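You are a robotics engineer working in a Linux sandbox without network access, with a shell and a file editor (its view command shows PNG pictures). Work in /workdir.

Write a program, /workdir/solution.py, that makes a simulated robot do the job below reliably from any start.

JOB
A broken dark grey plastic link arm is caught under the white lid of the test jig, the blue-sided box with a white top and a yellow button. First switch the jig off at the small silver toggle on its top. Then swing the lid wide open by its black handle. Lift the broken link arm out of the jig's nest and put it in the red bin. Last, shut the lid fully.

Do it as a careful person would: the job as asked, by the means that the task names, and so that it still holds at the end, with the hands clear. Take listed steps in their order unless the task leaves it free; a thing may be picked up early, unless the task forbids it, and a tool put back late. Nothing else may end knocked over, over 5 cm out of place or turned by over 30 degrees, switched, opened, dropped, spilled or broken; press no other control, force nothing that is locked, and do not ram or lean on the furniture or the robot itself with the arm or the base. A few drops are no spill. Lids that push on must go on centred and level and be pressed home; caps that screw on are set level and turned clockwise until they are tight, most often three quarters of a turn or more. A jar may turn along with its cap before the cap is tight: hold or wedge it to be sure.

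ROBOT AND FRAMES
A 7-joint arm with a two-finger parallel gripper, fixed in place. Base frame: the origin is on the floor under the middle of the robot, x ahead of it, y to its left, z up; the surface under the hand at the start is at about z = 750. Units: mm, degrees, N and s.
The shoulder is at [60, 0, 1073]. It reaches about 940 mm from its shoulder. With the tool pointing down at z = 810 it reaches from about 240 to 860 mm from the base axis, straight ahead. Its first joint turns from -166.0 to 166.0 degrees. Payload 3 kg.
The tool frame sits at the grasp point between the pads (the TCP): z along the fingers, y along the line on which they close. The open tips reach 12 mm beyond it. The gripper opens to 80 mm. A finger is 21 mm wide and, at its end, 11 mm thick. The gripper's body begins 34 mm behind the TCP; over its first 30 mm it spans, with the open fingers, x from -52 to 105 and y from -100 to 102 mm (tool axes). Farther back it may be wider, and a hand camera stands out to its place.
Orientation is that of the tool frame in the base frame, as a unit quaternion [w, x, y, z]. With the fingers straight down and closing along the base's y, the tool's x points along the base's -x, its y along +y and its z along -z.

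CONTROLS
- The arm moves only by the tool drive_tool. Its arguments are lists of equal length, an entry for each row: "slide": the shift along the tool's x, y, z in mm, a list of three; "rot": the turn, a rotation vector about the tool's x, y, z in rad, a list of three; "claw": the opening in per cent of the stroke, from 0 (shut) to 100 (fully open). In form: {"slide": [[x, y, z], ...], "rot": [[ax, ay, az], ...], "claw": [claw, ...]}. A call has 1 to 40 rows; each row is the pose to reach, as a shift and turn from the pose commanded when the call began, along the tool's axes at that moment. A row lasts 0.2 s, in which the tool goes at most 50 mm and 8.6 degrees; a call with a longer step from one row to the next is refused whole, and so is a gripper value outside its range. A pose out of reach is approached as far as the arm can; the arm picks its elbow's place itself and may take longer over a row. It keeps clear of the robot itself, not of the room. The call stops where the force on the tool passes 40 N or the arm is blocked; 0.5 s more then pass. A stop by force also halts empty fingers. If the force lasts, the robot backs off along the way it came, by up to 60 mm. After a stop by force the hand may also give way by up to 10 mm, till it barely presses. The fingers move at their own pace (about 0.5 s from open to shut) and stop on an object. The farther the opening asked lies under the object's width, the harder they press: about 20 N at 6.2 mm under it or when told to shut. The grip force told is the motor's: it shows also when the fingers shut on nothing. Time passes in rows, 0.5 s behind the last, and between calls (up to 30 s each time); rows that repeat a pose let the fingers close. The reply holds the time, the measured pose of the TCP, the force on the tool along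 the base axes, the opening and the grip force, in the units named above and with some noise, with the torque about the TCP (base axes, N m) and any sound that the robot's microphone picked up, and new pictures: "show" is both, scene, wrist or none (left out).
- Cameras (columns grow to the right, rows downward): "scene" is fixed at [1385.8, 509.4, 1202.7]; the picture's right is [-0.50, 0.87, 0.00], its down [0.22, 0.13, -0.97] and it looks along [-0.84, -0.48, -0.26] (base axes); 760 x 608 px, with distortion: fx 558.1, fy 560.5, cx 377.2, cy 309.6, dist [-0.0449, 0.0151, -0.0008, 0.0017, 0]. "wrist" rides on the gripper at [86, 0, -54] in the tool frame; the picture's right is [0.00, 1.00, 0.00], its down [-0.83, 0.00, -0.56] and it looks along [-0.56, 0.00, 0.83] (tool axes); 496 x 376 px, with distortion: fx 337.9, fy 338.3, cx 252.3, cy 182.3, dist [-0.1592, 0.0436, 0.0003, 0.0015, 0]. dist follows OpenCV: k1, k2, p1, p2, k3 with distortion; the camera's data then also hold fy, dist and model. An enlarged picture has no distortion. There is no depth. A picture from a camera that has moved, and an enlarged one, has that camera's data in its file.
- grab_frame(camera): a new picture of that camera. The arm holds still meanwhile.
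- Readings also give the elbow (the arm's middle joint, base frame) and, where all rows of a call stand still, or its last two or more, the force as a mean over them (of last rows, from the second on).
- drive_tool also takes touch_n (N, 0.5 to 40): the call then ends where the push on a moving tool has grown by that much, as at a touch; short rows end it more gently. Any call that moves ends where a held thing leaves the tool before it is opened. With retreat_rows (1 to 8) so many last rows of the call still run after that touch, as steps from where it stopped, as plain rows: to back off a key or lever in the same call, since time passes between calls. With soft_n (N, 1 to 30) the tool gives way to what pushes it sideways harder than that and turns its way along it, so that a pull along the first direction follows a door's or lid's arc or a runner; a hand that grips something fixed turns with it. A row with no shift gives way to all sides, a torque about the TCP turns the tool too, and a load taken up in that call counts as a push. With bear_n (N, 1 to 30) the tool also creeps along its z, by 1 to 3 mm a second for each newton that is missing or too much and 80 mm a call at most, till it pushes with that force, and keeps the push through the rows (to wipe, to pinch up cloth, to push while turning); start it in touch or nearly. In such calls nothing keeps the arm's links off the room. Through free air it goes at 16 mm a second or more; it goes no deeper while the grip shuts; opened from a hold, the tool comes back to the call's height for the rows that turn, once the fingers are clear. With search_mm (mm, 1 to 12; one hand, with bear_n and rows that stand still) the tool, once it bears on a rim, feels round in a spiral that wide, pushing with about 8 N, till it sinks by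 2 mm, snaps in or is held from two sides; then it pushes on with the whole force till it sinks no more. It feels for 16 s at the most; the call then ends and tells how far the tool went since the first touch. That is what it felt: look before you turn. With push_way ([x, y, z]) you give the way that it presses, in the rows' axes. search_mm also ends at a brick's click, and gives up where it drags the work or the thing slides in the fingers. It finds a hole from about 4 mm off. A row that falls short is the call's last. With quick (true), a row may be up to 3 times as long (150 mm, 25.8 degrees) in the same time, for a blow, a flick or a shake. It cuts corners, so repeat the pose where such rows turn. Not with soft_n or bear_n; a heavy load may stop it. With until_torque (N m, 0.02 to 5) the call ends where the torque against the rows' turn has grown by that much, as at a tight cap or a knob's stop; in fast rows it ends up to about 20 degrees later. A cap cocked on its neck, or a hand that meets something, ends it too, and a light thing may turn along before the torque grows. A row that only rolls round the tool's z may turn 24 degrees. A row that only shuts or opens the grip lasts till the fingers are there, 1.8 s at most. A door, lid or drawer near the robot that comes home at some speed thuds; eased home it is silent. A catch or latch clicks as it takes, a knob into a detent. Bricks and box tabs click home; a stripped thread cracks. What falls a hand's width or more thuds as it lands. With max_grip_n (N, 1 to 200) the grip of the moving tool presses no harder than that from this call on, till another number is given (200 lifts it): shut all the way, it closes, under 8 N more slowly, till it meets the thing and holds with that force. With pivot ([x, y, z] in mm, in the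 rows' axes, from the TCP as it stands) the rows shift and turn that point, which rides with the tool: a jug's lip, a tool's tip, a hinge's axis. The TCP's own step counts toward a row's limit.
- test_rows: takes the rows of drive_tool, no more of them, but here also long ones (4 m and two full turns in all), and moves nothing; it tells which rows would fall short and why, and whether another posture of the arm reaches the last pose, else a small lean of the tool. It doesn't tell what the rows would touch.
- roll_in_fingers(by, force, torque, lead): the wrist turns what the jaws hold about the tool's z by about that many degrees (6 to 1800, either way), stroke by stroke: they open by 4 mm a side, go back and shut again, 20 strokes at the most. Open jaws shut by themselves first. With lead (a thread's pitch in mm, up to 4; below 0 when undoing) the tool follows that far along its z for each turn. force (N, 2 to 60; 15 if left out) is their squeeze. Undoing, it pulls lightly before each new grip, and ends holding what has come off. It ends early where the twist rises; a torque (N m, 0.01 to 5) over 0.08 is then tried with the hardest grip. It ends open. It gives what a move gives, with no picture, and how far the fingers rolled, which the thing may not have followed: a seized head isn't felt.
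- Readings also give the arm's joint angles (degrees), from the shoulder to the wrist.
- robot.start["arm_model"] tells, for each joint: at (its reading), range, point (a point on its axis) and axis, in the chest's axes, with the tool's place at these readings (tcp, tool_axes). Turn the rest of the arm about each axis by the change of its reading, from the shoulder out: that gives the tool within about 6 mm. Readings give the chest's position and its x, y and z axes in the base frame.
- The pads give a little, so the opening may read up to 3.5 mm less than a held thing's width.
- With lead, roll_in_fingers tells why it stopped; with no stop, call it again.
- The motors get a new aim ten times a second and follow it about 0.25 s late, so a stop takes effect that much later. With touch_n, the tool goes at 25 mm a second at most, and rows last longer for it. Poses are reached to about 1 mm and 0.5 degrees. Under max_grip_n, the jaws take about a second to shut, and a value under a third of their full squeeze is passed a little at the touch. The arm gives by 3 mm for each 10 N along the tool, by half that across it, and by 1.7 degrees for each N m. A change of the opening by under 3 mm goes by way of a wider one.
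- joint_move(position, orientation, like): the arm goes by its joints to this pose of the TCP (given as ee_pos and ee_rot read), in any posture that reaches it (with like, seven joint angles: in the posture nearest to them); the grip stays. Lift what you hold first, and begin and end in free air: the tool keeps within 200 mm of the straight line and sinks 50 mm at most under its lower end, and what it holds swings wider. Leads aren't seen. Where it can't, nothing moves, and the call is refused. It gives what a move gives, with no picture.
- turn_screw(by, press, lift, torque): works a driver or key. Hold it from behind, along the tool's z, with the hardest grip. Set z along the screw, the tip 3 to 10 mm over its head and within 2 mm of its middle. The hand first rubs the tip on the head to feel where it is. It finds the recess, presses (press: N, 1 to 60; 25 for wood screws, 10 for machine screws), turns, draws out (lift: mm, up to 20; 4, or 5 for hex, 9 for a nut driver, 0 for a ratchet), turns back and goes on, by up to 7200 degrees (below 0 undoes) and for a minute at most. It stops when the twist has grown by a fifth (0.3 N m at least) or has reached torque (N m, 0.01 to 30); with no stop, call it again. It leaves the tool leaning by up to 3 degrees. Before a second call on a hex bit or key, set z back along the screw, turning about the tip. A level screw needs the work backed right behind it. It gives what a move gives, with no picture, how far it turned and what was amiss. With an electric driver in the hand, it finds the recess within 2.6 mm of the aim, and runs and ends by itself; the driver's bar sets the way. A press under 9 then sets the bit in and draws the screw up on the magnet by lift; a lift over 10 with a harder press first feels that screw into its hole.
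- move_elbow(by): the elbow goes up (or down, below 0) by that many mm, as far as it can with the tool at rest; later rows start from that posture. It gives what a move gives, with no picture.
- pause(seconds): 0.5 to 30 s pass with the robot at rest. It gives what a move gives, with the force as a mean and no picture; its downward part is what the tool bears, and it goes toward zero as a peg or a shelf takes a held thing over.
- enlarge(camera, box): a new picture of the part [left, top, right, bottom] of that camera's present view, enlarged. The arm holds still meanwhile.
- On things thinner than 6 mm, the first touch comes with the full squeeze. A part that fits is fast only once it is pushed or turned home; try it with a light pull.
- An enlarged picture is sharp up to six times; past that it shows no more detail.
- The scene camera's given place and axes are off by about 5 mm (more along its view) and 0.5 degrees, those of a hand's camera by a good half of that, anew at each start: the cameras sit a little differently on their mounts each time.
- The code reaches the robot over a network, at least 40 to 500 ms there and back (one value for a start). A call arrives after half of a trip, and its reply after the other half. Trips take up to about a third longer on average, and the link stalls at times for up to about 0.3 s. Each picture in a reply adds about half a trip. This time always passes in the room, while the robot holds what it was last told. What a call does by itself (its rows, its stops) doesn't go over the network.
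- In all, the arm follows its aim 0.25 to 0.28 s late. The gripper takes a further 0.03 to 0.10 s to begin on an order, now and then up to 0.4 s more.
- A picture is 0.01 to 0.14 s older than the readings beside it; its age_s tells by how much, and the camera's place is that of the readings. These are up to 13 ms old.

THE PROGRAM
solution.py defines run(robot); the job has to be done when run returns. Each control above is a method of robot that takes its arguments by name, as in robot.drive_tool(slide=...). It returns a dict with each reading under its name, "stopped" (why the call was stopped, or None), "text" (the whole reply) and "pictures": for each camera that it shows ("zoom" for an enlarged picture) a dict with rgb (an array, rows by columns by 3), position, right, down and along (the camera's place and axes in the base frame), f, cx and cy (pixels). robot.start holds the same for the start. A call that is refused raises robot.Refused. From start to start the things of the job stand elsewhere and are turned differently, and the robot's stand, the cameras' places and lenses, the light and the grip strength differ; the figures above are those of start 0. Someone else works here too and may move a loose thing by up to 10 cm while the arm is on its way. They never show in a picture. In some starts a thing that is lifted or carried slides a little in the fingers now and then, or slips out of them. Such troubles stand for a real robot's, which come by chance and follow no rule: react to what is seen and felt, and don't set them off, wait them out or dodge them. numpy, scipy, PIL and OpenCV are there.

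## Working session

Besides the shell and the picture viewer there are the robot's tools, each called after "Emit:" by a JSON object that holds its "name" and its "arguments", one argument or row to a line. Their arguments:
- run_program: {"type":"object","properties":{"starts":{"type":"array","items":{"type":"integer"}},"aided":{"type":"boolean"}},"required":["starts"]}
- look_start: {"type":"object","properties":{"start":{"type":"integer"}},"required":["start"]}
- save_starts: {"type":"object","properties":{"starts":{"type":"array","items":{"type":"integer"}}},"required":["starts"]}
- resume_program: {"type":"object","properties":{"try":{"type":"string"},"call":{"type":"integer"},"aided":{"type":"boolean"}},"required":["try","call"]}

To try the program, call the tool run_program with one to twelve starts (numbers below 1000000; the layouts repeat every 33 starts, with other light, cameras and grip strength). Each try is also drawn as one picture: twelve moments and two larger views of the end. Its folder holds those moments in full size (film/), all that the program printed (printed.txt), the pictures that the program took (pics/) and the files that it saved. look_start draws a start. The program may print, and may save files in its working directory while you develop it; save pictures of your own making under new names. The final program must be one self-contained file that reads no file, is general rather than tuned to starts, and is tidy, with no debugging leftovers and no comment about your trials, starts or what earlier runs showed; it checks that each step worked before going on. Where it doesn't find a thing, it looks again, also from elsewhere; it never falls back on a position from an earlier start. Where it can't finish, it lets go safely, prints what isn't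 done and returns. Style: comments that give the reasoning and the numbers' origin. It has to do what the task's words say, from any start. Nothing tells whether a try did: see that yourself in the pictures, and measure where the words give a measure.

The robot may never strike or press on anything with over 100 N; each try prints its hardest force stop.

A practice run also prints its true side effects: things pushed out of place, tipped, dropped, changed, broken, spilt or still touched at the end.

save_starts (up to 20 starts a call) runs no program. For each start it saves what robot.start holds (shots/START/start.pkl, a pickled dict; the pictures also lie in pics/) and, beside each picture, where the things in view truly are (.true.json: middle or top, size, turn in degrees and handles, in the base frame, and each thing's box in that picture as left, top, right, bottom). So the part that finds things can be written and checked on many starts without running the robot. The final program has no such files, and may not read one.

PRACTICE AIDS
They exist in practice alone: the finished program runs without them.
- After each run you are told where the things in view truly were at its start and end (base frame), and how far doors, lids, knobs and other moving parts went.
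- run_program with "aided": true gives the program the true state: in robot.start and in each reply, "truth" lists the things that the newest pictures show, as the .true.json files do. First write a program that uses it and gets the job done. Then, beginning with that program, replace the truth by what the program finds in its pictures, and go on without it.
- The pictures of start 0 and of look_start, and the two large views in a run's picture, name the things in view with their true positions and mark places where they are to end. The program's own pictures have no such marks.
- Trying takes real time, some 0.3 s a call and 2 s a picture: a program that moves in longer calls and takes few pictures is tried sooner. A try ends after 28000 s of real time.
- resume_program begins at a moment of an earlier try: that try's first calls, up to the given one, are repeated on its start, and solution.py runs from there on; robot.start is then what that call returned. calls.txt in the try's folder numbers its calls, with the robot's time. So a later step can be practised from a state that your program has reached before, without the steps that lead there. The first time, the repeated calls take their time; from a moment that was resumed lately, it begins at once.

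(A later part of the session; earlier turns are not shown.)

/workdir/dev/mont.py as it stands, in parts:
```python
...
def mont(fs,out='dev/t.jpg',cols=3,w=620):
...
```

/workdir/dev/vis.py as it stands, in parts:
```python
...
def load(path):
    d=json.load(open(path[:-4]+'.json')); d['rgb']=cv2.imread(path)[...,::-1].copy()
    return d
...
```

```bash
cd /workdir; ls; ls dev runs; cat dev/motion.py
```

```text
dev
pics
runs
shots
solution.py
start0
dev:
base.py
binplan.py
e1.py
e2.py
e3.py
e4.py
e5.py
geo.py
list.py
log.py
m_s0.jpg
m_s1.jpg
m_s2.jpg
m_w0.jpg
m_w1.jpg
m_w2.jpg
mont.py
motion.py
t.jpg
vis.py

runs:
003_start1
004_start1
005_start1
006_start1
007_start0
007_start2
008_start0
008_start12
008_start3
008_start4
008_start5
008_start8
import itertools

import cv2
import numpy as np
from scipy import ndimage, optimize
from scipy.spatial.transform import Rotation

X, Y, Z = np.eye(3)
DOWN = np.diag([-1.0, 1.0, -1.0])
SHOULDER = np.array([60.0, 0.0, 1073.0])
EYE, GAZE = np.array([86.0, 0.0, -54.0]), np.array([-0.562, 0.0, 0.827])
BENCH_Z = 750.0
TRAVEL_Z = 1030.0

class Unfinished(Exception):
    pass

def turn(axis, degrees):
    return Rotation.from_rotvec(np.radians(degrees) * np.asarray(axis, float)).as_matrix()

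def heading(vector):
    return np.degrees(np.arctan2(vector[1], vector[0]))

def bearing(point):
    return heading(point - SHOULDER)

def attitude(yaw, lean=0.0, toward=0.0):
    return turn(turn(Z, toward) @ Y, -lean) @ turn(Z, yaw) @ DOWN

def box_points(xs, ys, zs, spacing=1000.0):
    axes = [np.linspace(a, b, int((b - a) / spacing) + 2) for a, b in (xs, ys, zs)]
    return np.unique(list(itertools.product(*axes)), axis=0)

def wrist_distance(pos, rot):
    to_shoulder = SHOULDER - (pos - 207.0 * rot[:, 2])
    along = to_shoulder @ rot[:, 2]
    return np.hypot(along, np.sqrt((to_shoulder ** 2).sum(-1) - along ** 2) - 88.0)

def yaw_and_tilt(pos, rot):
    axis = np.cross(-Z, rot[:, 2])
    tilt = axis / max(np.linalg.norm(axis), 1e-9) * np.arccos(np.clip(-rot[2, 2], -1, 1))
    yaw = heading(-(Rotation.from_rotvec(-tilt).as_matrix() @ rot)[:, 0])
    return (yaw - bearing(pos) + 135.0) % 360.0 - 135.0 + bearing(pos), tilt

class Arm:
    def __init__(self, robot):
        self.robot, self.reply, self.claw = robot, robot.start, 100.0
        self.pos, self.rot = self.measured()

    def measured(self):
        w, x, y, z = self.reply["ee_rot"]
        return np.array(self.reply["ee_pos"], float), Rotation.from_quat([x, y, z, w]).as_matrix()

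    @property
    def gap(self):
        return self.reply["finger_gap"]

    def rows(self, poses):
        return dict(slide=[(self.rot.T @ (p - self.pos)).tolist() for p, _ in poses],
                    rot=[Rotation.from_matrix(self.rot.T @ r).as_rotvec().tolist() for _, r in poses],
                    claw=[self.claw] * len(poses))

    def follow(self, poses, opening=None, **guards):
        if opening is not None:
            self.claw = opening / 0.8
        for first in range(0, len(poses), 40):
            part = poses[first:first + 40]
            self.reply = self.robot.drive_tool(**self.rows(part), **guards)
            stop = self.reply["stopped"]
            pos, rot = self.measured()
            if stop:
                way = [(self.pos, self.rot)] + part
                fine = [between(a, b, share) for a, b in zip(way, way[1:]) for share in np.linspace(0, 1, 25)]
                self.pos, self.rot = min(fine, key=lambda p: np.linalg.norm(p[0] - pos) + 100 * np.linalg.norm(p[1] - rot))
            else:
                self.pos, self.rot = part[-1]
            if np.linalg.norm(pos - self.pos) > 4.0:
                self.pos = pos
            if np.degrees(Rotation.from_matrix(rot.T @ self.rot).magnitude()) > 1.5:
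                self.rot = rot
            if stop:
                return stop
        return None

    def line(self, pos, rot=None, speed=150.0):
        pos, rot = np.asarray(pos, float), self.rot if rot is None else rot
        (yaw0, tilt0), (yaw1, tilt1) = yaw_and_tilt(self.pos, self.rot), yaw_and_tilt(pos, rot)
        swing = abs(yaw1 - yaw0) + np.degrees(np.linalg.norm(tilt1 - tilt0))
        count = int(max(np.linalg.norm(pos - self.pos) / (0.2 * speed), swing / 5.0)) + 1
        t = np.arange(1, count + 1) / count
        return [(self.pos + s * (pos - self.pos),
                 Rotation.from_rotvec(tilt0 + s * (tilt1 - tilt0)).as_matrix() @ attitude(yaw0 + s * (yaw1 - yaw0)))
                for s in t * t * (3 - 2 * t)]

    def move(self, pos, rot=None, speed=150.0, **more):
        return self.follow(self.line(pos, rot, speed), **more)

    def fingers(self, opening, **more):
        return self.follow([(self.pos, self.rot)] * 2, opening, **more)

    def reaches(self, poses):
        return "would fall short" not in self.robot.test_rows(**self.rows(poses))["text"]

def between(a, b, share):
    twist = Rotation.from_matrix(a[1].T @ b[1]).as_rotvec()
    return a[0] + share * (b[0] - a[0]), a[1] @ Rotation.from_rotvec(share * twist).as_matrix()

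def view_pose(target, rot, distance):
    return target - rot @ (EYE + distance * GAZE), rot

HAND = np.vstack([box_points((-11, 11), (-42, 42), (-34, 12), 14), box_points((-25, 25), (-102, 102), (-34, -34), 12),
                  box_points((-32, 32), (-102, 102), (-100, -100), 30), box_points((-53, -30), (-15, 15), (-86, -50), 30),
                  box_points((74, 108), (-14, 14), (-86, -52), 16), box_points((30, 74), (0, 0), (-78, -78), 12)])

def release_poses(centre, yaw, link, margin=10.0):
    frame, outward = turn(Z, yaw), bearing(centre)
    spots = box_points((-60, 60), (-100, 100), (0, 0), 10.5)
    found = []
    for spin, lean, aside in itertools.product(range(110, 186, 15), (10, 20, 30, 40), (-30, 0, 30)):
        rot = attitude(outward + spin, lean, outward + aside)
        hand, held = HAND @ (frame.T @ rot).T, link @ (frame.T @ rot).T
        places = spots[(np.abs(spots[:, None, :2] + held[:, :2]) < [71 - margin - 5, 104 - margin - 5]).all((1, 2))]
        inside = (np.abs(places[:, None, :2] + hand[:, :2]) < [71 - margin, 104 - margin]).all(2)
        height = np.maximum((np.where(inside, 10, 125 + margin) - hand[:, 2]).max(1, initial=0), 7 - held[:, 2].min())
        pos = centre + places @ frame.T + np.outer(height, Z)
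        fall = np.where(wrist_distance(pos, rot) < 705, height + held[:, 2].mean(), np.inf)
        if np.isfinite(fall).any():
            found.append((fall.min(), pos[fall.argmin()], rot))
    return [f[1:] for f in sorted(found, key=lambda f: f[0])]
```

```bash
cd /workdir; cat dev/e5.py dev/log.py dev/vis.py dev/mont.py
```

```text
def run(robot):
    r=Logged(robot)
    try: job(r)
    finally: r.save()
def job(r):
    a=Arm(r); r.truth.update({t['name']:t for t in r.start['truth']})
    def shot(tag,box=None):
        r.tag=tag
        return r.enlarge(camera='wrist',box=box) if box else r.grab_frame(camera='wrist')
    def elbow(): a.reply=r.move_elbow(by=150)
    for az in (25,0,-40):
        a.move(turn(Z,az)@[480,0,1150],attitude(az,5,az)); shot('survey%d'%az)
        if az==25:
            B=np.array(r.truth['reject bin']['centre']);B[2]=750; b=bearing(B)
            a.move(*view_pose(B+[0,0,60],attitude(b,10,b),390)); shot('bin0')
    elbow()
    H=np.array(r.truth['tester lid']['pivot']); O=H-[0,0,15]; C=O+[-82,-35,0]
    SIDE=attitude(90)
    a.move(*view_pose(C,attitude(0,5,180),290)); shot('jig0')
    a.move(*view_pose(C,attitude(45,10,-135+90),290)); shot('jig1')
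    TV=view_pose(C,turn(X,-20)@SIDE,290)
    a.move(*TV); shot('jig2')
    R=turn(X,-7)@turn(Y,-17)@SIDE
    a.move(O+[-44,-105,75],R,opening=0)
    a.move(O+[-44,-105,27],speed=30,touch_n=5)
    a.follow([(O+[x,-105,z],R) for x,z in ((-48,27),(-52,27),(-56,27),(-59,28),(-62,29),(-65,29.5),(-68,30),(-71,30))],touch_n=15)
    a.follow([(O+[x,-105,29.5],R) for x in range(-72,-84,-1)],touch_n=6)
    a.follow(a.line(a.pos+[8,0,4])); a.move(a.pos+[0,0,80])
    a.move(*TV,opening=80); shot('off')
    def pose(th,end,lean):
        R=turn(Y,(end-88)*th/end)@turn(X,-(20+(lean-20)*th/end))@SIDE
        return H+turn(Y,th)@[-108.7,5,31.4]-5*R[:,2],R
    for end,lean in ((103,25),(103,30),(103,35),(101,37),(99,39),(97,40),(95,40),(92,40)):
        if wrist_distance(*pose(end,end,lean))<716: break
    print('end',end,lean,wrist_distance(*pose(end,end,lean)))
    p,R=pose(11.8,end,lean)
    a.move(p-50*R[:,2],R,opening=26); a.move(p,R,speed=25,touch_n=6); a.fingers(0,max_grip_n=10)
    arc=[pose(t,end,lean) for t in np.linspace(11.8,end,38)[1:]]
    a.reaches(arc); r.tag='swing'
    a.follow(arc,touch_n=20); a.fingers(11.5)
    a.move(a.pos-50*a.rot[:,2],speed=40)
    LV=view_pose(O+[0,0,60],turn(X,-25)@SIDE,240)
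    a.move(LV[0]+[-40,20,0],LV[1],opening=80); shot('open')
    NV=view_pose(O+[-77,0,8],attitude(0,5,180),260)
    a.move(*NV); shot('nest')
    def carry(p,R=None,speed=150):
        s=a.move(p,R,speed)
        if s or a.gap<10:
            print('LOST',s,a.reply['ee_pos'],a.reply['clock']-t0); q=a.pos.copy()
            a.move([q[0],q[1],max(q[2],970)],opening=80); r.grab_frame(camera='scene')
            t=np.array(r.truth['broken link arm']['centre']); b=bearing(t)
            a.move(*view_pose((t+[q[0],q[1],750])/2,attitude(b,10,b+180),380)); shot('lost');
            a.move(*view_pose(t,attitude(b,25,b+180),280)); shot('lost2'); print(r.truth['broken link arm']); return False
        return True
    for attempt in range(3):
        T=r.truth['broken link arm']; L=np.array(T['centre']); ly=(T['yaw']-bearing(L)+60)%180-60+bearing(L)
        R=attitude(ly,30 if attempt==0 else 15,ly); g=L-turn(Z,ly)@[31,0,0]; g[2]=T['foot_top_z'][0]+17.5
        link=(box_points((-48,48),(-9.5,9.5),(-8,8))@turn(Z,ly).T+L-g)@R
        r.tag='pick'
        a.move(g+[0,0,90]-20*R[:,2],R,opening=44); a.move(g-20*R[:,2]); a.move(g,speed=20,touch_n=5); a.fingers(0,max_grip_n=200)
        r.tag='carry'; t0=a.reply['clock']
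        if not carry(g+[0,0,50],speed=50): continue
        shot('held')
        b=bearing(B)
        if attempt==0 and not carry(O+[-270,0,100],attitude(20,0,0)): continue
        if not carry(SHOULDER*[1,1,0]+turn(Z,b)@[400,0,900],attitude(b+155,0,0)): continue
        shot('mid')
        for k in range(3):
            p,R=release_poses(B,r.truth['reject bin']['yaw'],link)[0]
            up=np.array([p[0],p[1],985.])
            ok=carry(up,R)
            if not ok: break
            shot('bin1')
            if np.linalg.norm(np.array(r.truth['reject bin']['centre'][:2])-B[:2])<4: break
            print('bin moved',B,r.truth['reject bin']); B=np.array(r.truth['reject bin']['centre']);B[2]=750
        if ok and carry(np.array([p[0],p[1],890-(link@R.T)[:,2].min()])): break
    r.tag='lower'
    print(a.move(p,speed=25,touch_n=4),a.gap); a.fingers(40)
    a.move([p[0],p[1],930],speed=60); a.move(up,opening=80); shot('inbin')
    r.tag='back'
    a.move([560,0,TRAVEL_Z+30],attitude(120)); elbow(); a.move(LV[0]+[-40,20,0],LV[1]); elbow(); shot('open2')
    now=r.truth['tester lid']['now']
    p,R=pose(now,end,lean)
    a.move(p-45*R[:,2],R,opening=17); a.move(p,R,speed=20,touch_n=12); a.fingers(0,max_grip_n=10)
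    r.tag='shut'
    a.follow([pose(t,end,lean) for t in np.linspace(now,4,40)[1:]],touch_n=20)
    a.follow([pose(t,end,lean) for t in np.linspace(4,-3,15)[1:]],touch_n=6)
    a.fingers(26); a.move(a.pos-60*a.rot[:,2],speed=60); a.move(*view_pose(C,attitude(0,0,180),290),opening=80); shot('shut')
import pickle
KEYS=('clock','ee_','wrist_','finger_gap','grip_force','joint','elbow','chest','mean force','stopped in')
class Logged:
    """development wrapper: logs calls, pictures and (when aided) the truth"""
    def __init__(s,r): s.r=r; s.start=r.start; s.Refused=r.Refused; s.pics=[]; s.out=open('calls_log.txt','w'); s.tag=''; s.truth={}
    def __getattr__(s,name):
        def call(**kw):
            L=getattr(s.r,name)(**kw)
            if 'ee_pos' in L and name not in('grab_frame','enlarge','test_rows'):
                extra={k:v for k,v in kw.items() if k not in('slide','rot','claw')}
                print(L['clock'],s.tag,len(kw.get('slide',[])),extra or '',L['ee_pos'],'F',L['wrist_force'],'gap',L['finger_gap'],L['grip_force'],'j',[round(j) for j in L['joint angles']],(L['stopped'] or '')[:110],[l for l in L['text'].split('\n') if not l.startswith(KEYS)] or '',file=s.out,flush=True)
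            if name=='test_rows': print('  test',L['text'][:160],file=s.out,flush=True)
            for c,p in L.get('pictures',{}).items():
                s.pics.append(dict(tag=s.tag,cam=c,pic=p,truth=L.get('truth'),ee_pos=L.get('ee_pos'),ee_rot=L.get('ee_rot'),gap=L.get('finger_gap')))
                print('  picture',len(s.pics)-1,s.tag,c,[(t['name'][-6:],t.get('now',t['centre']),t.get('yaw',''),t.get('tilt','')) for t in L.get('truth') or [] if t['name'] in('tester lid','pad tester switch','broken link arm','reject bin')],file=s.out,flush=True)
            for t in L.get('truth') or []: s.truth[t['name']]=t
            return L
        return call
    def save(s): pickle.dump(dict(start=s.start,pics=s.pics),open('log.pkl','wb'))
import numpy as np, cv2, pickle, json
def load(path):
    d=json.load(open(path[:-4]+'.json')); d['rgb']=cv2.imread(path)[...,::-1].copy()
    return d
def proj(c,P):
    P=np.asarray(P,float); M=np.array([c['right'],c['down'],c['along']]); q=(P-np.array(c['position']))@M.T
    x,y=q[...,0]/q[...,2],q[...,1]/q[...,2]
    if 'dist' in c:
        k1,k2,p1,p2,k3=c['dist']; r=x*x+y*y; g=1+k1*r+k2*r*r+k3*r**3
        x,y=x*g+2*p1*x*y+p2*(r+2*x*x),y*g+p1*(r+2*y*y)+2*p2*x*y
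    return np.stack([c['f']*x+c['cx'],c.get('fy',c['f'])*y+c['cy']],-1)
def ray(c,uv):
    K=np.array([[c['f'],0,c['cx']],[0,c.get('fy',c['f']),c['cy']],[0,0,1.]])
    n=cv2.undistortPoints(np.array(uv,float).reshape(-1,1,2),K,np.array(c.get('dist',[0]*5),float)).reshape(-1,2)
    d=np.c_[n,np.ones(len(n))]@np.array([c['right'],c['down'],c['along']]); return d/np.linalg.norm(d,axis=1)[:,None]
def tri(obs):
    A=np.zeros((3,3));b=np.zeros(3)
    for c,uv in obs:
        d=ray(c,uv)[0];M=np.eye(3)-np.outer(d,d);A+=M;b+=M@np.array(c['position'])
    P=np.linalg.solve(A,b); return P,[float(np.linalg.norm(proj(c,P)-uv).round(1)) for c,uv in obs]
def rect(c,O,z,xr,yr,s=4,grid=10):
    xs=np.arange(xr[0],xr[1],1/s);ys=np.arange(yr[0],yr[1],1/s)
    X,Y=np.meshgrid(xs,ys,indexing='ij');uv=proj(c,np.stack([X+O[0],Y+O[1],X*0+z],-1)).astype(np.float32)
    im=cv2.remap(c['rgb'][...,::-1],uv[...,0],uv[...,1],cv2.INTER_CUBIC).copy()
    if grid:
        ov=im.copy()
        for x in range(xr[0],xr[1],grid):
            cv2.line(ov,(0,int((x-xr[0])*s)),(9999,int((x-xr[0])*s)),(0,0,255),1);cv2.putText(im,str(x),(0,int((x-xr[0])*s)),0,.35,(0,255,255))
        for y in range(yr[0],yr[1],grid):
            cv2.line(ov,(int((y-yr[0])*s),0),(int((y-yr[0])*s),9999),(0,0,255),1);cv2.putText(im,str(y),(int((y-yr[0])*s),10),0,.35,(0,255,255))
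        im=cv2.addWeighted(im,.8,ov,.2,0)
    return im
import cv2,numpy as np,glob,sys
def mont(fs,out='dev/t.jpg',cols=3,w=620):
    L=[]
    for f in fs:
        im=cv2.imread(f) if isinstance(f,str) else f
        im=cv2.resize(im,(w,int(w*.78)),interpolation=cv2.INTER_AREA if im.shape[1]>w else cv2.INTER_CUBIC)
        if isinstance(f,str): cv2.putText(im,f.split('/')[1][:14]+' '+f.split('/')[-1],(4,16),0,.5,(0,255,255),1)
        L.append(im)
    while len(L)%cols: L.append(L[0]*0)
    cv2.imwrite(out,np.vstack([np.hstack(L[i:i+cols]) for i in range(0,len(L),cols)]))
if __name__=='__main__':
    mont(sys.argv[3:],cols=int(sys.argv[1]),w=int(sys.argv[2]))
```

```bash
cd /workdir; tail -22 runs/008_start3/calls_log.txt | cut -c1-330; echo; tail -28 runs/008_start0/calls_log.txt | cut -c1-330; ls runs/008_start0/pics
```

```text
88.0 mid 15  [798.8, 372.5, 984.9] F [0.2, -0.2, -0.3] gap 18.0 36.1 j [10, 52, 25, 61, -11, 52, -152]  
  picture 12 bin1 wrist [('switch', -22.0, '', ''), ('er lid', 102.1, '', ''), ('nk arm', [780.0, 379.0, 958.0], 168.0, 44), ('ct bin', [790.0, 353.0, 812.0], -2.0, 0)]
89.2 bin1 1  [799.0, 373.7, 956.5] F [0.4, -0.2, 0.1] gap 18.0 36.0 j [10, 54, 24, 62, -11, 49, -152]  
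95.8 lower 25 {'touch_n': 4} [799.6, 373.8, 832.7] F [0.0, -0.1, -0.2] gap 18.0 36.2 j [12, 65, 23, 61, -14, 40, -153]  
97.2 lower 2  [799.5, 373.7, 832.5] F [0.2, 0.0, -0.3] gap 40.1 0.1 j [12, 65, 23, 61, -14, 40, -153]  
99.7 lower 9  [799.6, 373.1, 930.3] F [-0.4, -0.3, 0.3] gap 40.1 0.1 j [10, 56, 25, 63, -13, 47, -152]  
100.8 lower 2  [798.3, 371.6, 985.8] F [0.6, 0.0, 0.0] gap 79.9 0.0 j [10, 52, 26, 62, -12, 52, -152]  
  picture 13 inbin wrist [('switch', -22.0, '', ''), ('er lid', 102.1, '', ''), ('nk arm', [786.0, 341.0, 762.0], 172.0, 180), ('ct bin', [790.0, 353.0, 813.0], -2.0, 0)]
105.2 back 17  [559.3, 0.5, 1060.0] F [0.4, -1.1, -0.6] gap 79.9 0.1 j [-13, -8, 13, 129, 2, 59, -122]  
106.2 back 0 {'by': 150} [558.9, 1.1, 1059.9] F [0.5, -0.4, 0.0] gap 79.9 0.1 j [-13, -8, 13, 129, 2, 59, -122]  ['out of reach, approached as far as the arm can: row 1']
109.9 back 15  [628.6, -438.0, 996.5] F [0.0, 0.1, 0.4] gap 79.9 0.0 j [-28, 28, -7, 96, -25, 45, -108]  
110.9 back 0 {'by': 150} [628.9, -437.9, 996.4] F [-0.1, -0.7, -0.7] gap 79.9 0.0 j [-28, 28, -7, 96, -25, 45, -108]  ['out of reach, approached as far as the arm can: row 1']
  picture 14 open2 wrist [('switch', -22.0, '', ''), ('er lid', 102.1, '', ''), ('nk arm', [786.0, 341.0, 762.0], 172.0, 180), ('ct bin', [790.0, 353.0, 813.0], -2.0, 0)]
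112.7 open2 4  [733.1, -446.0, 940.4] F [-0.3, -0.3, -0.6] gap 17.5 0.1 j [-23, 62, -8, 44, -27, 74, -113]  
116.1 open2 12 {'touch_n': 12} [725.8, -463.7, 910.3] F [3.1, 4.4, 9.0] gap 17.1 0.0 j [-24, 65, -8, 44, -27, 71, -113]  
118.0 open2 2 {'max_grip_n': 10} [722.8, -467.4, 902.2] F [-1.0, -2.8, 0.5] gap 8.0 18.0 j [-25, 66, -9, 44, -27, 71, -113]  
126.5 shut 39 {'touch_n': 20} [566.1, -467.9, 851.2] F [1.5, 3.0, -0.3] gap 7.9 18.1 j [-36, 36, -6, 104, -26, 28, -109]  
127.8 shut 14 {'touch_n': 6} [566.2, -468.0, 851.5] F [-0.9, 6.9, 0.2] gap 8.0 18.3 j [-36, 36, -6, 104, -26, 29, -109] stopped in row 2: the force on the tool changed by as much as was asked; the commanded pose now lies on the ro 
129.7 shut 2  [566.2, -468.2, 851.7] F [0.6, -0.3, -0.5] gap 25.6 0.1 j [-36, 36, -6, 104, -26, 28, -109]  
131.4 shut 5  [566.2, -447.9, 903.2] F [0.8, 0.2, -0.3] gap 25.6 0.1 j [-35, 29, -5, 107, -25, 34, -110]  
136.7 shut 23  [510.6, -511.2, 969.9] F [0.1, 0.3, 0.8] gap 79.6 0.0 j [-39, 29, -11, 93, 6, 58, -52]  
  picture 15 shut wrist [('switch', -22.0, '', ''), ('er lid', 9.7, '', ''), ('nk arm', [786.0, 341.0, 762.0], 172.0, 180), ('ct bin', [790.0, 353.0, 813.0], -2.0, 0)]

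72.2 pick 2 {'max_grip_n': 200} [561.5, -520.1, 802.5] F [-0.1, 0.1, -1.0] gap 18.2 19.9 j [-77, 52, 32, 99, 1, 17, -61]  
74.1 carry 6  [561.3, -520.0, 852.4] F [-0.3, 0.1, 0.1] gap 18.2 19.8 j [-79, 47, 34, 101, 2, 21, -60]  
  picture 10 held wrist [('switch', -22.0, '', ''), ('er lid', 100.4, '', ''), ('nk arm', [593.0, -520.0, 843.0], 0.0, 0), ('ct bin', [821.0, 334.0, 812.0], 172.0, 0)]
76.9 held 10  [399.0, -524.7, 884.8] F [-0.5, -0.1, -0.5] gap 18.2 19.7 j [-77, 29, 22, 110, -15, 44, -67]  
84.0 held 32  [426.3, 161.3, 899.7] F [0.4, -0.4, -0.5] gap 18.2 19.7 j [-35, -12, 62, 155, 21, 32, -170]  
  picture 11 mid wrist [('switch', -22.0, '', ''), ('er lid', 100.4, '', ''), ('nk arm', [404.0, 162.0, 876.0], 178.0, 30), ('ct bin', [821.0, 334.0, 812.0], 172.0, 0)]
88.3 mid 17  [847.0, 380.1, 984.3] F [-0.2, 0.4, 0.1] gap 18.2 19.9 j [-2, 63, 45, 61, -25, 33, -151]  
  picture 12 bin1 wrist [('switch', -22.0, '', ''), ('er lid', 100.4, '', ''), ('nk arm', [835.0, 395.0, 958.0], 149.0, 61), ('ct bin', [821.0, 334.0, 812.0], 172.0, 0)]
89.5 bin1 1  [846.8, 380.1, 959.2] F [0.0, -0.4, -0.4] gap 18.2 19.7 j [-2, 65, 45, 61, -25, 31, -151]  
96.6 lower 27 {'touch_n': 4} [847.5, 380.2, 826.0] F [-0.1, 1.5, -1.1] gap 18.2 19.5 j [2, 79, 42, 54, -26, 24, -156]  
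98.0 lower 2  [847.5, 380.2, 826.1] F [0.2, 0.9, 0.1] gap 40.6 0.1 j [2, 79, 42, 54, -26, 24, -156]  
100.5 lower 9  [847.5, 380.5, 930.0] F [-0.8, -0.3, -0.3] gap 40.6 0.0 j [-1, 68, 44, 61, -26, 29, -152]  
101.5 lower 2  [847.3, 380.2, 984.8] F [-0.4, -0.6, 0.2] gap 80.1 0.0 j [-2, 63, 45, 61, -25, 33, -151]  
  picture 13 inbin wrist [('switch', -22.0, '', ''), ('er lid', 100.4, '', ''), ('nk arm', [833.0, 389.0, 763.0], 162.0, 90), ('ct bin', [821.0, 334.0, 813.0], 172.0, 0)]
106.4 back 20  [560.0, -0.2, 1059.4] F [0.1, 0.4, -0.7] gap 80.1 0.1 j [-48, -11, 46, 129, 9, 59, -127]  
107.3 back 0 {'by': 150} [559.9, -0.1, 1059.4] F [-0.4, 0.3, 0.2] gap 80.1 0.0 j [-48, -11, 46, 129, 9, 59, -127]  ['out of reach, approached as far as the arm can: row 1']
111.4 back 17  [630.1, -488.3, 996.2] F [0.3, -0.2, 0.0] gap 80.1 0.0 j [-54, 35, 22, 86, -42, 52, -104]  
112.7 back 0 {'by': 150} [629.9, -488.4, 996.6] F [0.8, -0.3, 0.9] gap 80.1 0.1 j [-43, 33, 6, 87, -32, 48, -109]  ['out of reach, approached as far as the arm can: row 1']
  picture 14 open2 wrist [('switch', -22.0, '', ''), ('er lid', 100.4, '', ''), ('nk arm', [833.0, 389.0, 763.0], 162.0, 90), ('ct bin', [821.0, 334.0, 813.0], 172.0, 0)]
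114.7 open2 5  [728.7, -489.1, 940.2] F [-0.6, -0.4, -0.2] gap 17.2 0.1 j [-29, 62, 0, 46, -41, 68, -109]  
117.9 open2 12 {'touch_n': 12} [723.1, -512.0, 914.6] F [0.8, 1.2, 3.9] gap 17.5 0.4 j [-30, 68, -1, 39, -40, 68, -111] stopped in row 12: the force on the tool changed by as much as was asked; the commanded pose now lies on the r 
119.6 open2 2 {'max_grip_n': 10} [722.3, -511.4, 913.8] F [0.9, 1.4, 1.9] gap 7.8 15.2 j [-30, 68, -1, 41, -40, 67, -110]  
128.3 shut 39 {'touch_n': 20} [562.5, -516.6, 842.5] F [-3.5, 7.9, 2.0] gap 7.9 14.8 j [-48, 42, 4, 95, -34, 33, -108]  
130.4 shut 14 {'touch_n': 6} [561.0, -516.6, 837.9] F [-1.9, 6.0, 1.7] gap 7.9 15.6 j [-49, 42, 4, 96, -34, 32, -108] stopped in row 7: the force on the tool changed by as much as was asked; the commanded pose now lies on the ro 
132.1 shut 2  [561.0, -516.5, 837.9] F [0.1, 0.1, 0.0] gap 25.7 0.0 j [-49, 42, 4, 96, -34, 32, -108]  
134.0 shut 6  [561.7, -498.3, 894.3] F [0.2, 0.0, 0.1] gap 25.7 0.1 j [-49, 35, 6, 100, -32, 36, -110]  
139.3 shut 23  [510.6, -561.2, 970.1] F [0.3, 0.4, -0.4] gap 79.9 0.0 j [-51, 36, 0, 81, 0, 63, -52]  
  picture 15 shut wrist [('switch', -22.0, '', ''), ('er lid', -0.0, '', ''), ('nk arm', [833.0, 389.0, 763.0], 162.0, 90), ('ct bin', [821.0, 334.0, 813.0], 172.0, 0)]
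000_scene.json
000_scene.png
000_wrist.json
000_wrist.png
003_wrist.json
003_wrist.png
005_wrist.json
005_wrist.png
008_wrist.json
008_wrist.png
010_wrist.json
010_wrist.png
014_wrist.json
014_wrist.png
016_wrist.json
016_wrist.png
019_wrist.json
019_wrist.png
029_wrist.json
029_wrist.png
040_wrist.json
040_wrist.png
044_wrist.json
044_wrist.png
051_wrist.json
051_wrist.png
056_wrist.json
056_wrist.png
058_wrist.json
058_wrist.png
066_wrist.json
066_wrist.png
073_wrist.json
073_wrist.png
085_wrist.json
085_wrist.png
```

```bash
cd /workdir; cat > dev/data.py <<'E'
import pickle,glob,numpy as np,cv2,sys
sys.path.insert(0,'/workdir/dev')
def runs(pat='runs/00[78]_*'):
    for d in sorted(glob.glob(pat)):
        try: yield d,pickle.load(open(d+'/log.pkl','rb'))
        except FileNotFoundError: pass
def truth(p,name):
    for t in p['truth'] or []:
        if t['name']==name: return t
E
python3 - <<'E'
import sys; sys.path.insert(0,'dev')
from data import *; from mont import mont
L=pickle.load(open('runs/008_start3/log.pkl','rb'))
ims=[]
for p in L['pics']:
    im=p['pic']['rgb'][...,::-1].copy(); cv2.putText(im,p['tag'],(4,16),0,.6,(0,255,255),2); ims.append(im)
mont(ims,cols=4,w=496)
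print(L['pics'][0]['pic'].keys())
E
grep -o "stopped in.*" runs/008_start3/calls_log.txt | head -3; grep -h "commanded pose" -r runs/008_start3/*.txt | head -3 | cut -c1-600; ls runs/008_start3
```

```text
dict_keys(['position', 'right', 'down', 'along', 'f', 'cx', 'cy', 'fy', 'dist', 'model', 'age_s', 'rgb'])
stopped in row 11: the force on the tool changed by as much as was asked; the commanded pose now lies on the r 
stopped in row 2: the force on the tool changed by as much as was asked; the commanded pose now lies on the ro 
34.6 jig2 12 {'touch_n': 6} [592.5, -579.5, 813.9] F [2.2, -0.3, -0.3] gap 0.1 27.7 j [-61, 56, 17, 78, -8, 31, -139] stopped in row 11: the force on the tool changed by as much as was asked; the commanded pose now lies on the r 
127.8 shut 14 {'touch_n': 6} [566.2, -468.0, 851.5] F [-0.9, 6.9, 0.2] gap 8.0 18.3 j [-36, 36, -6, 104, -26, 29, -109] stopped in row 2: the force on the tool changed by as much as was asked; the commanded pose now lies on the ro 
calls.txt
calls_log.txt
film
film.png
log.pkl
pics
printed.txt
solution.py
```

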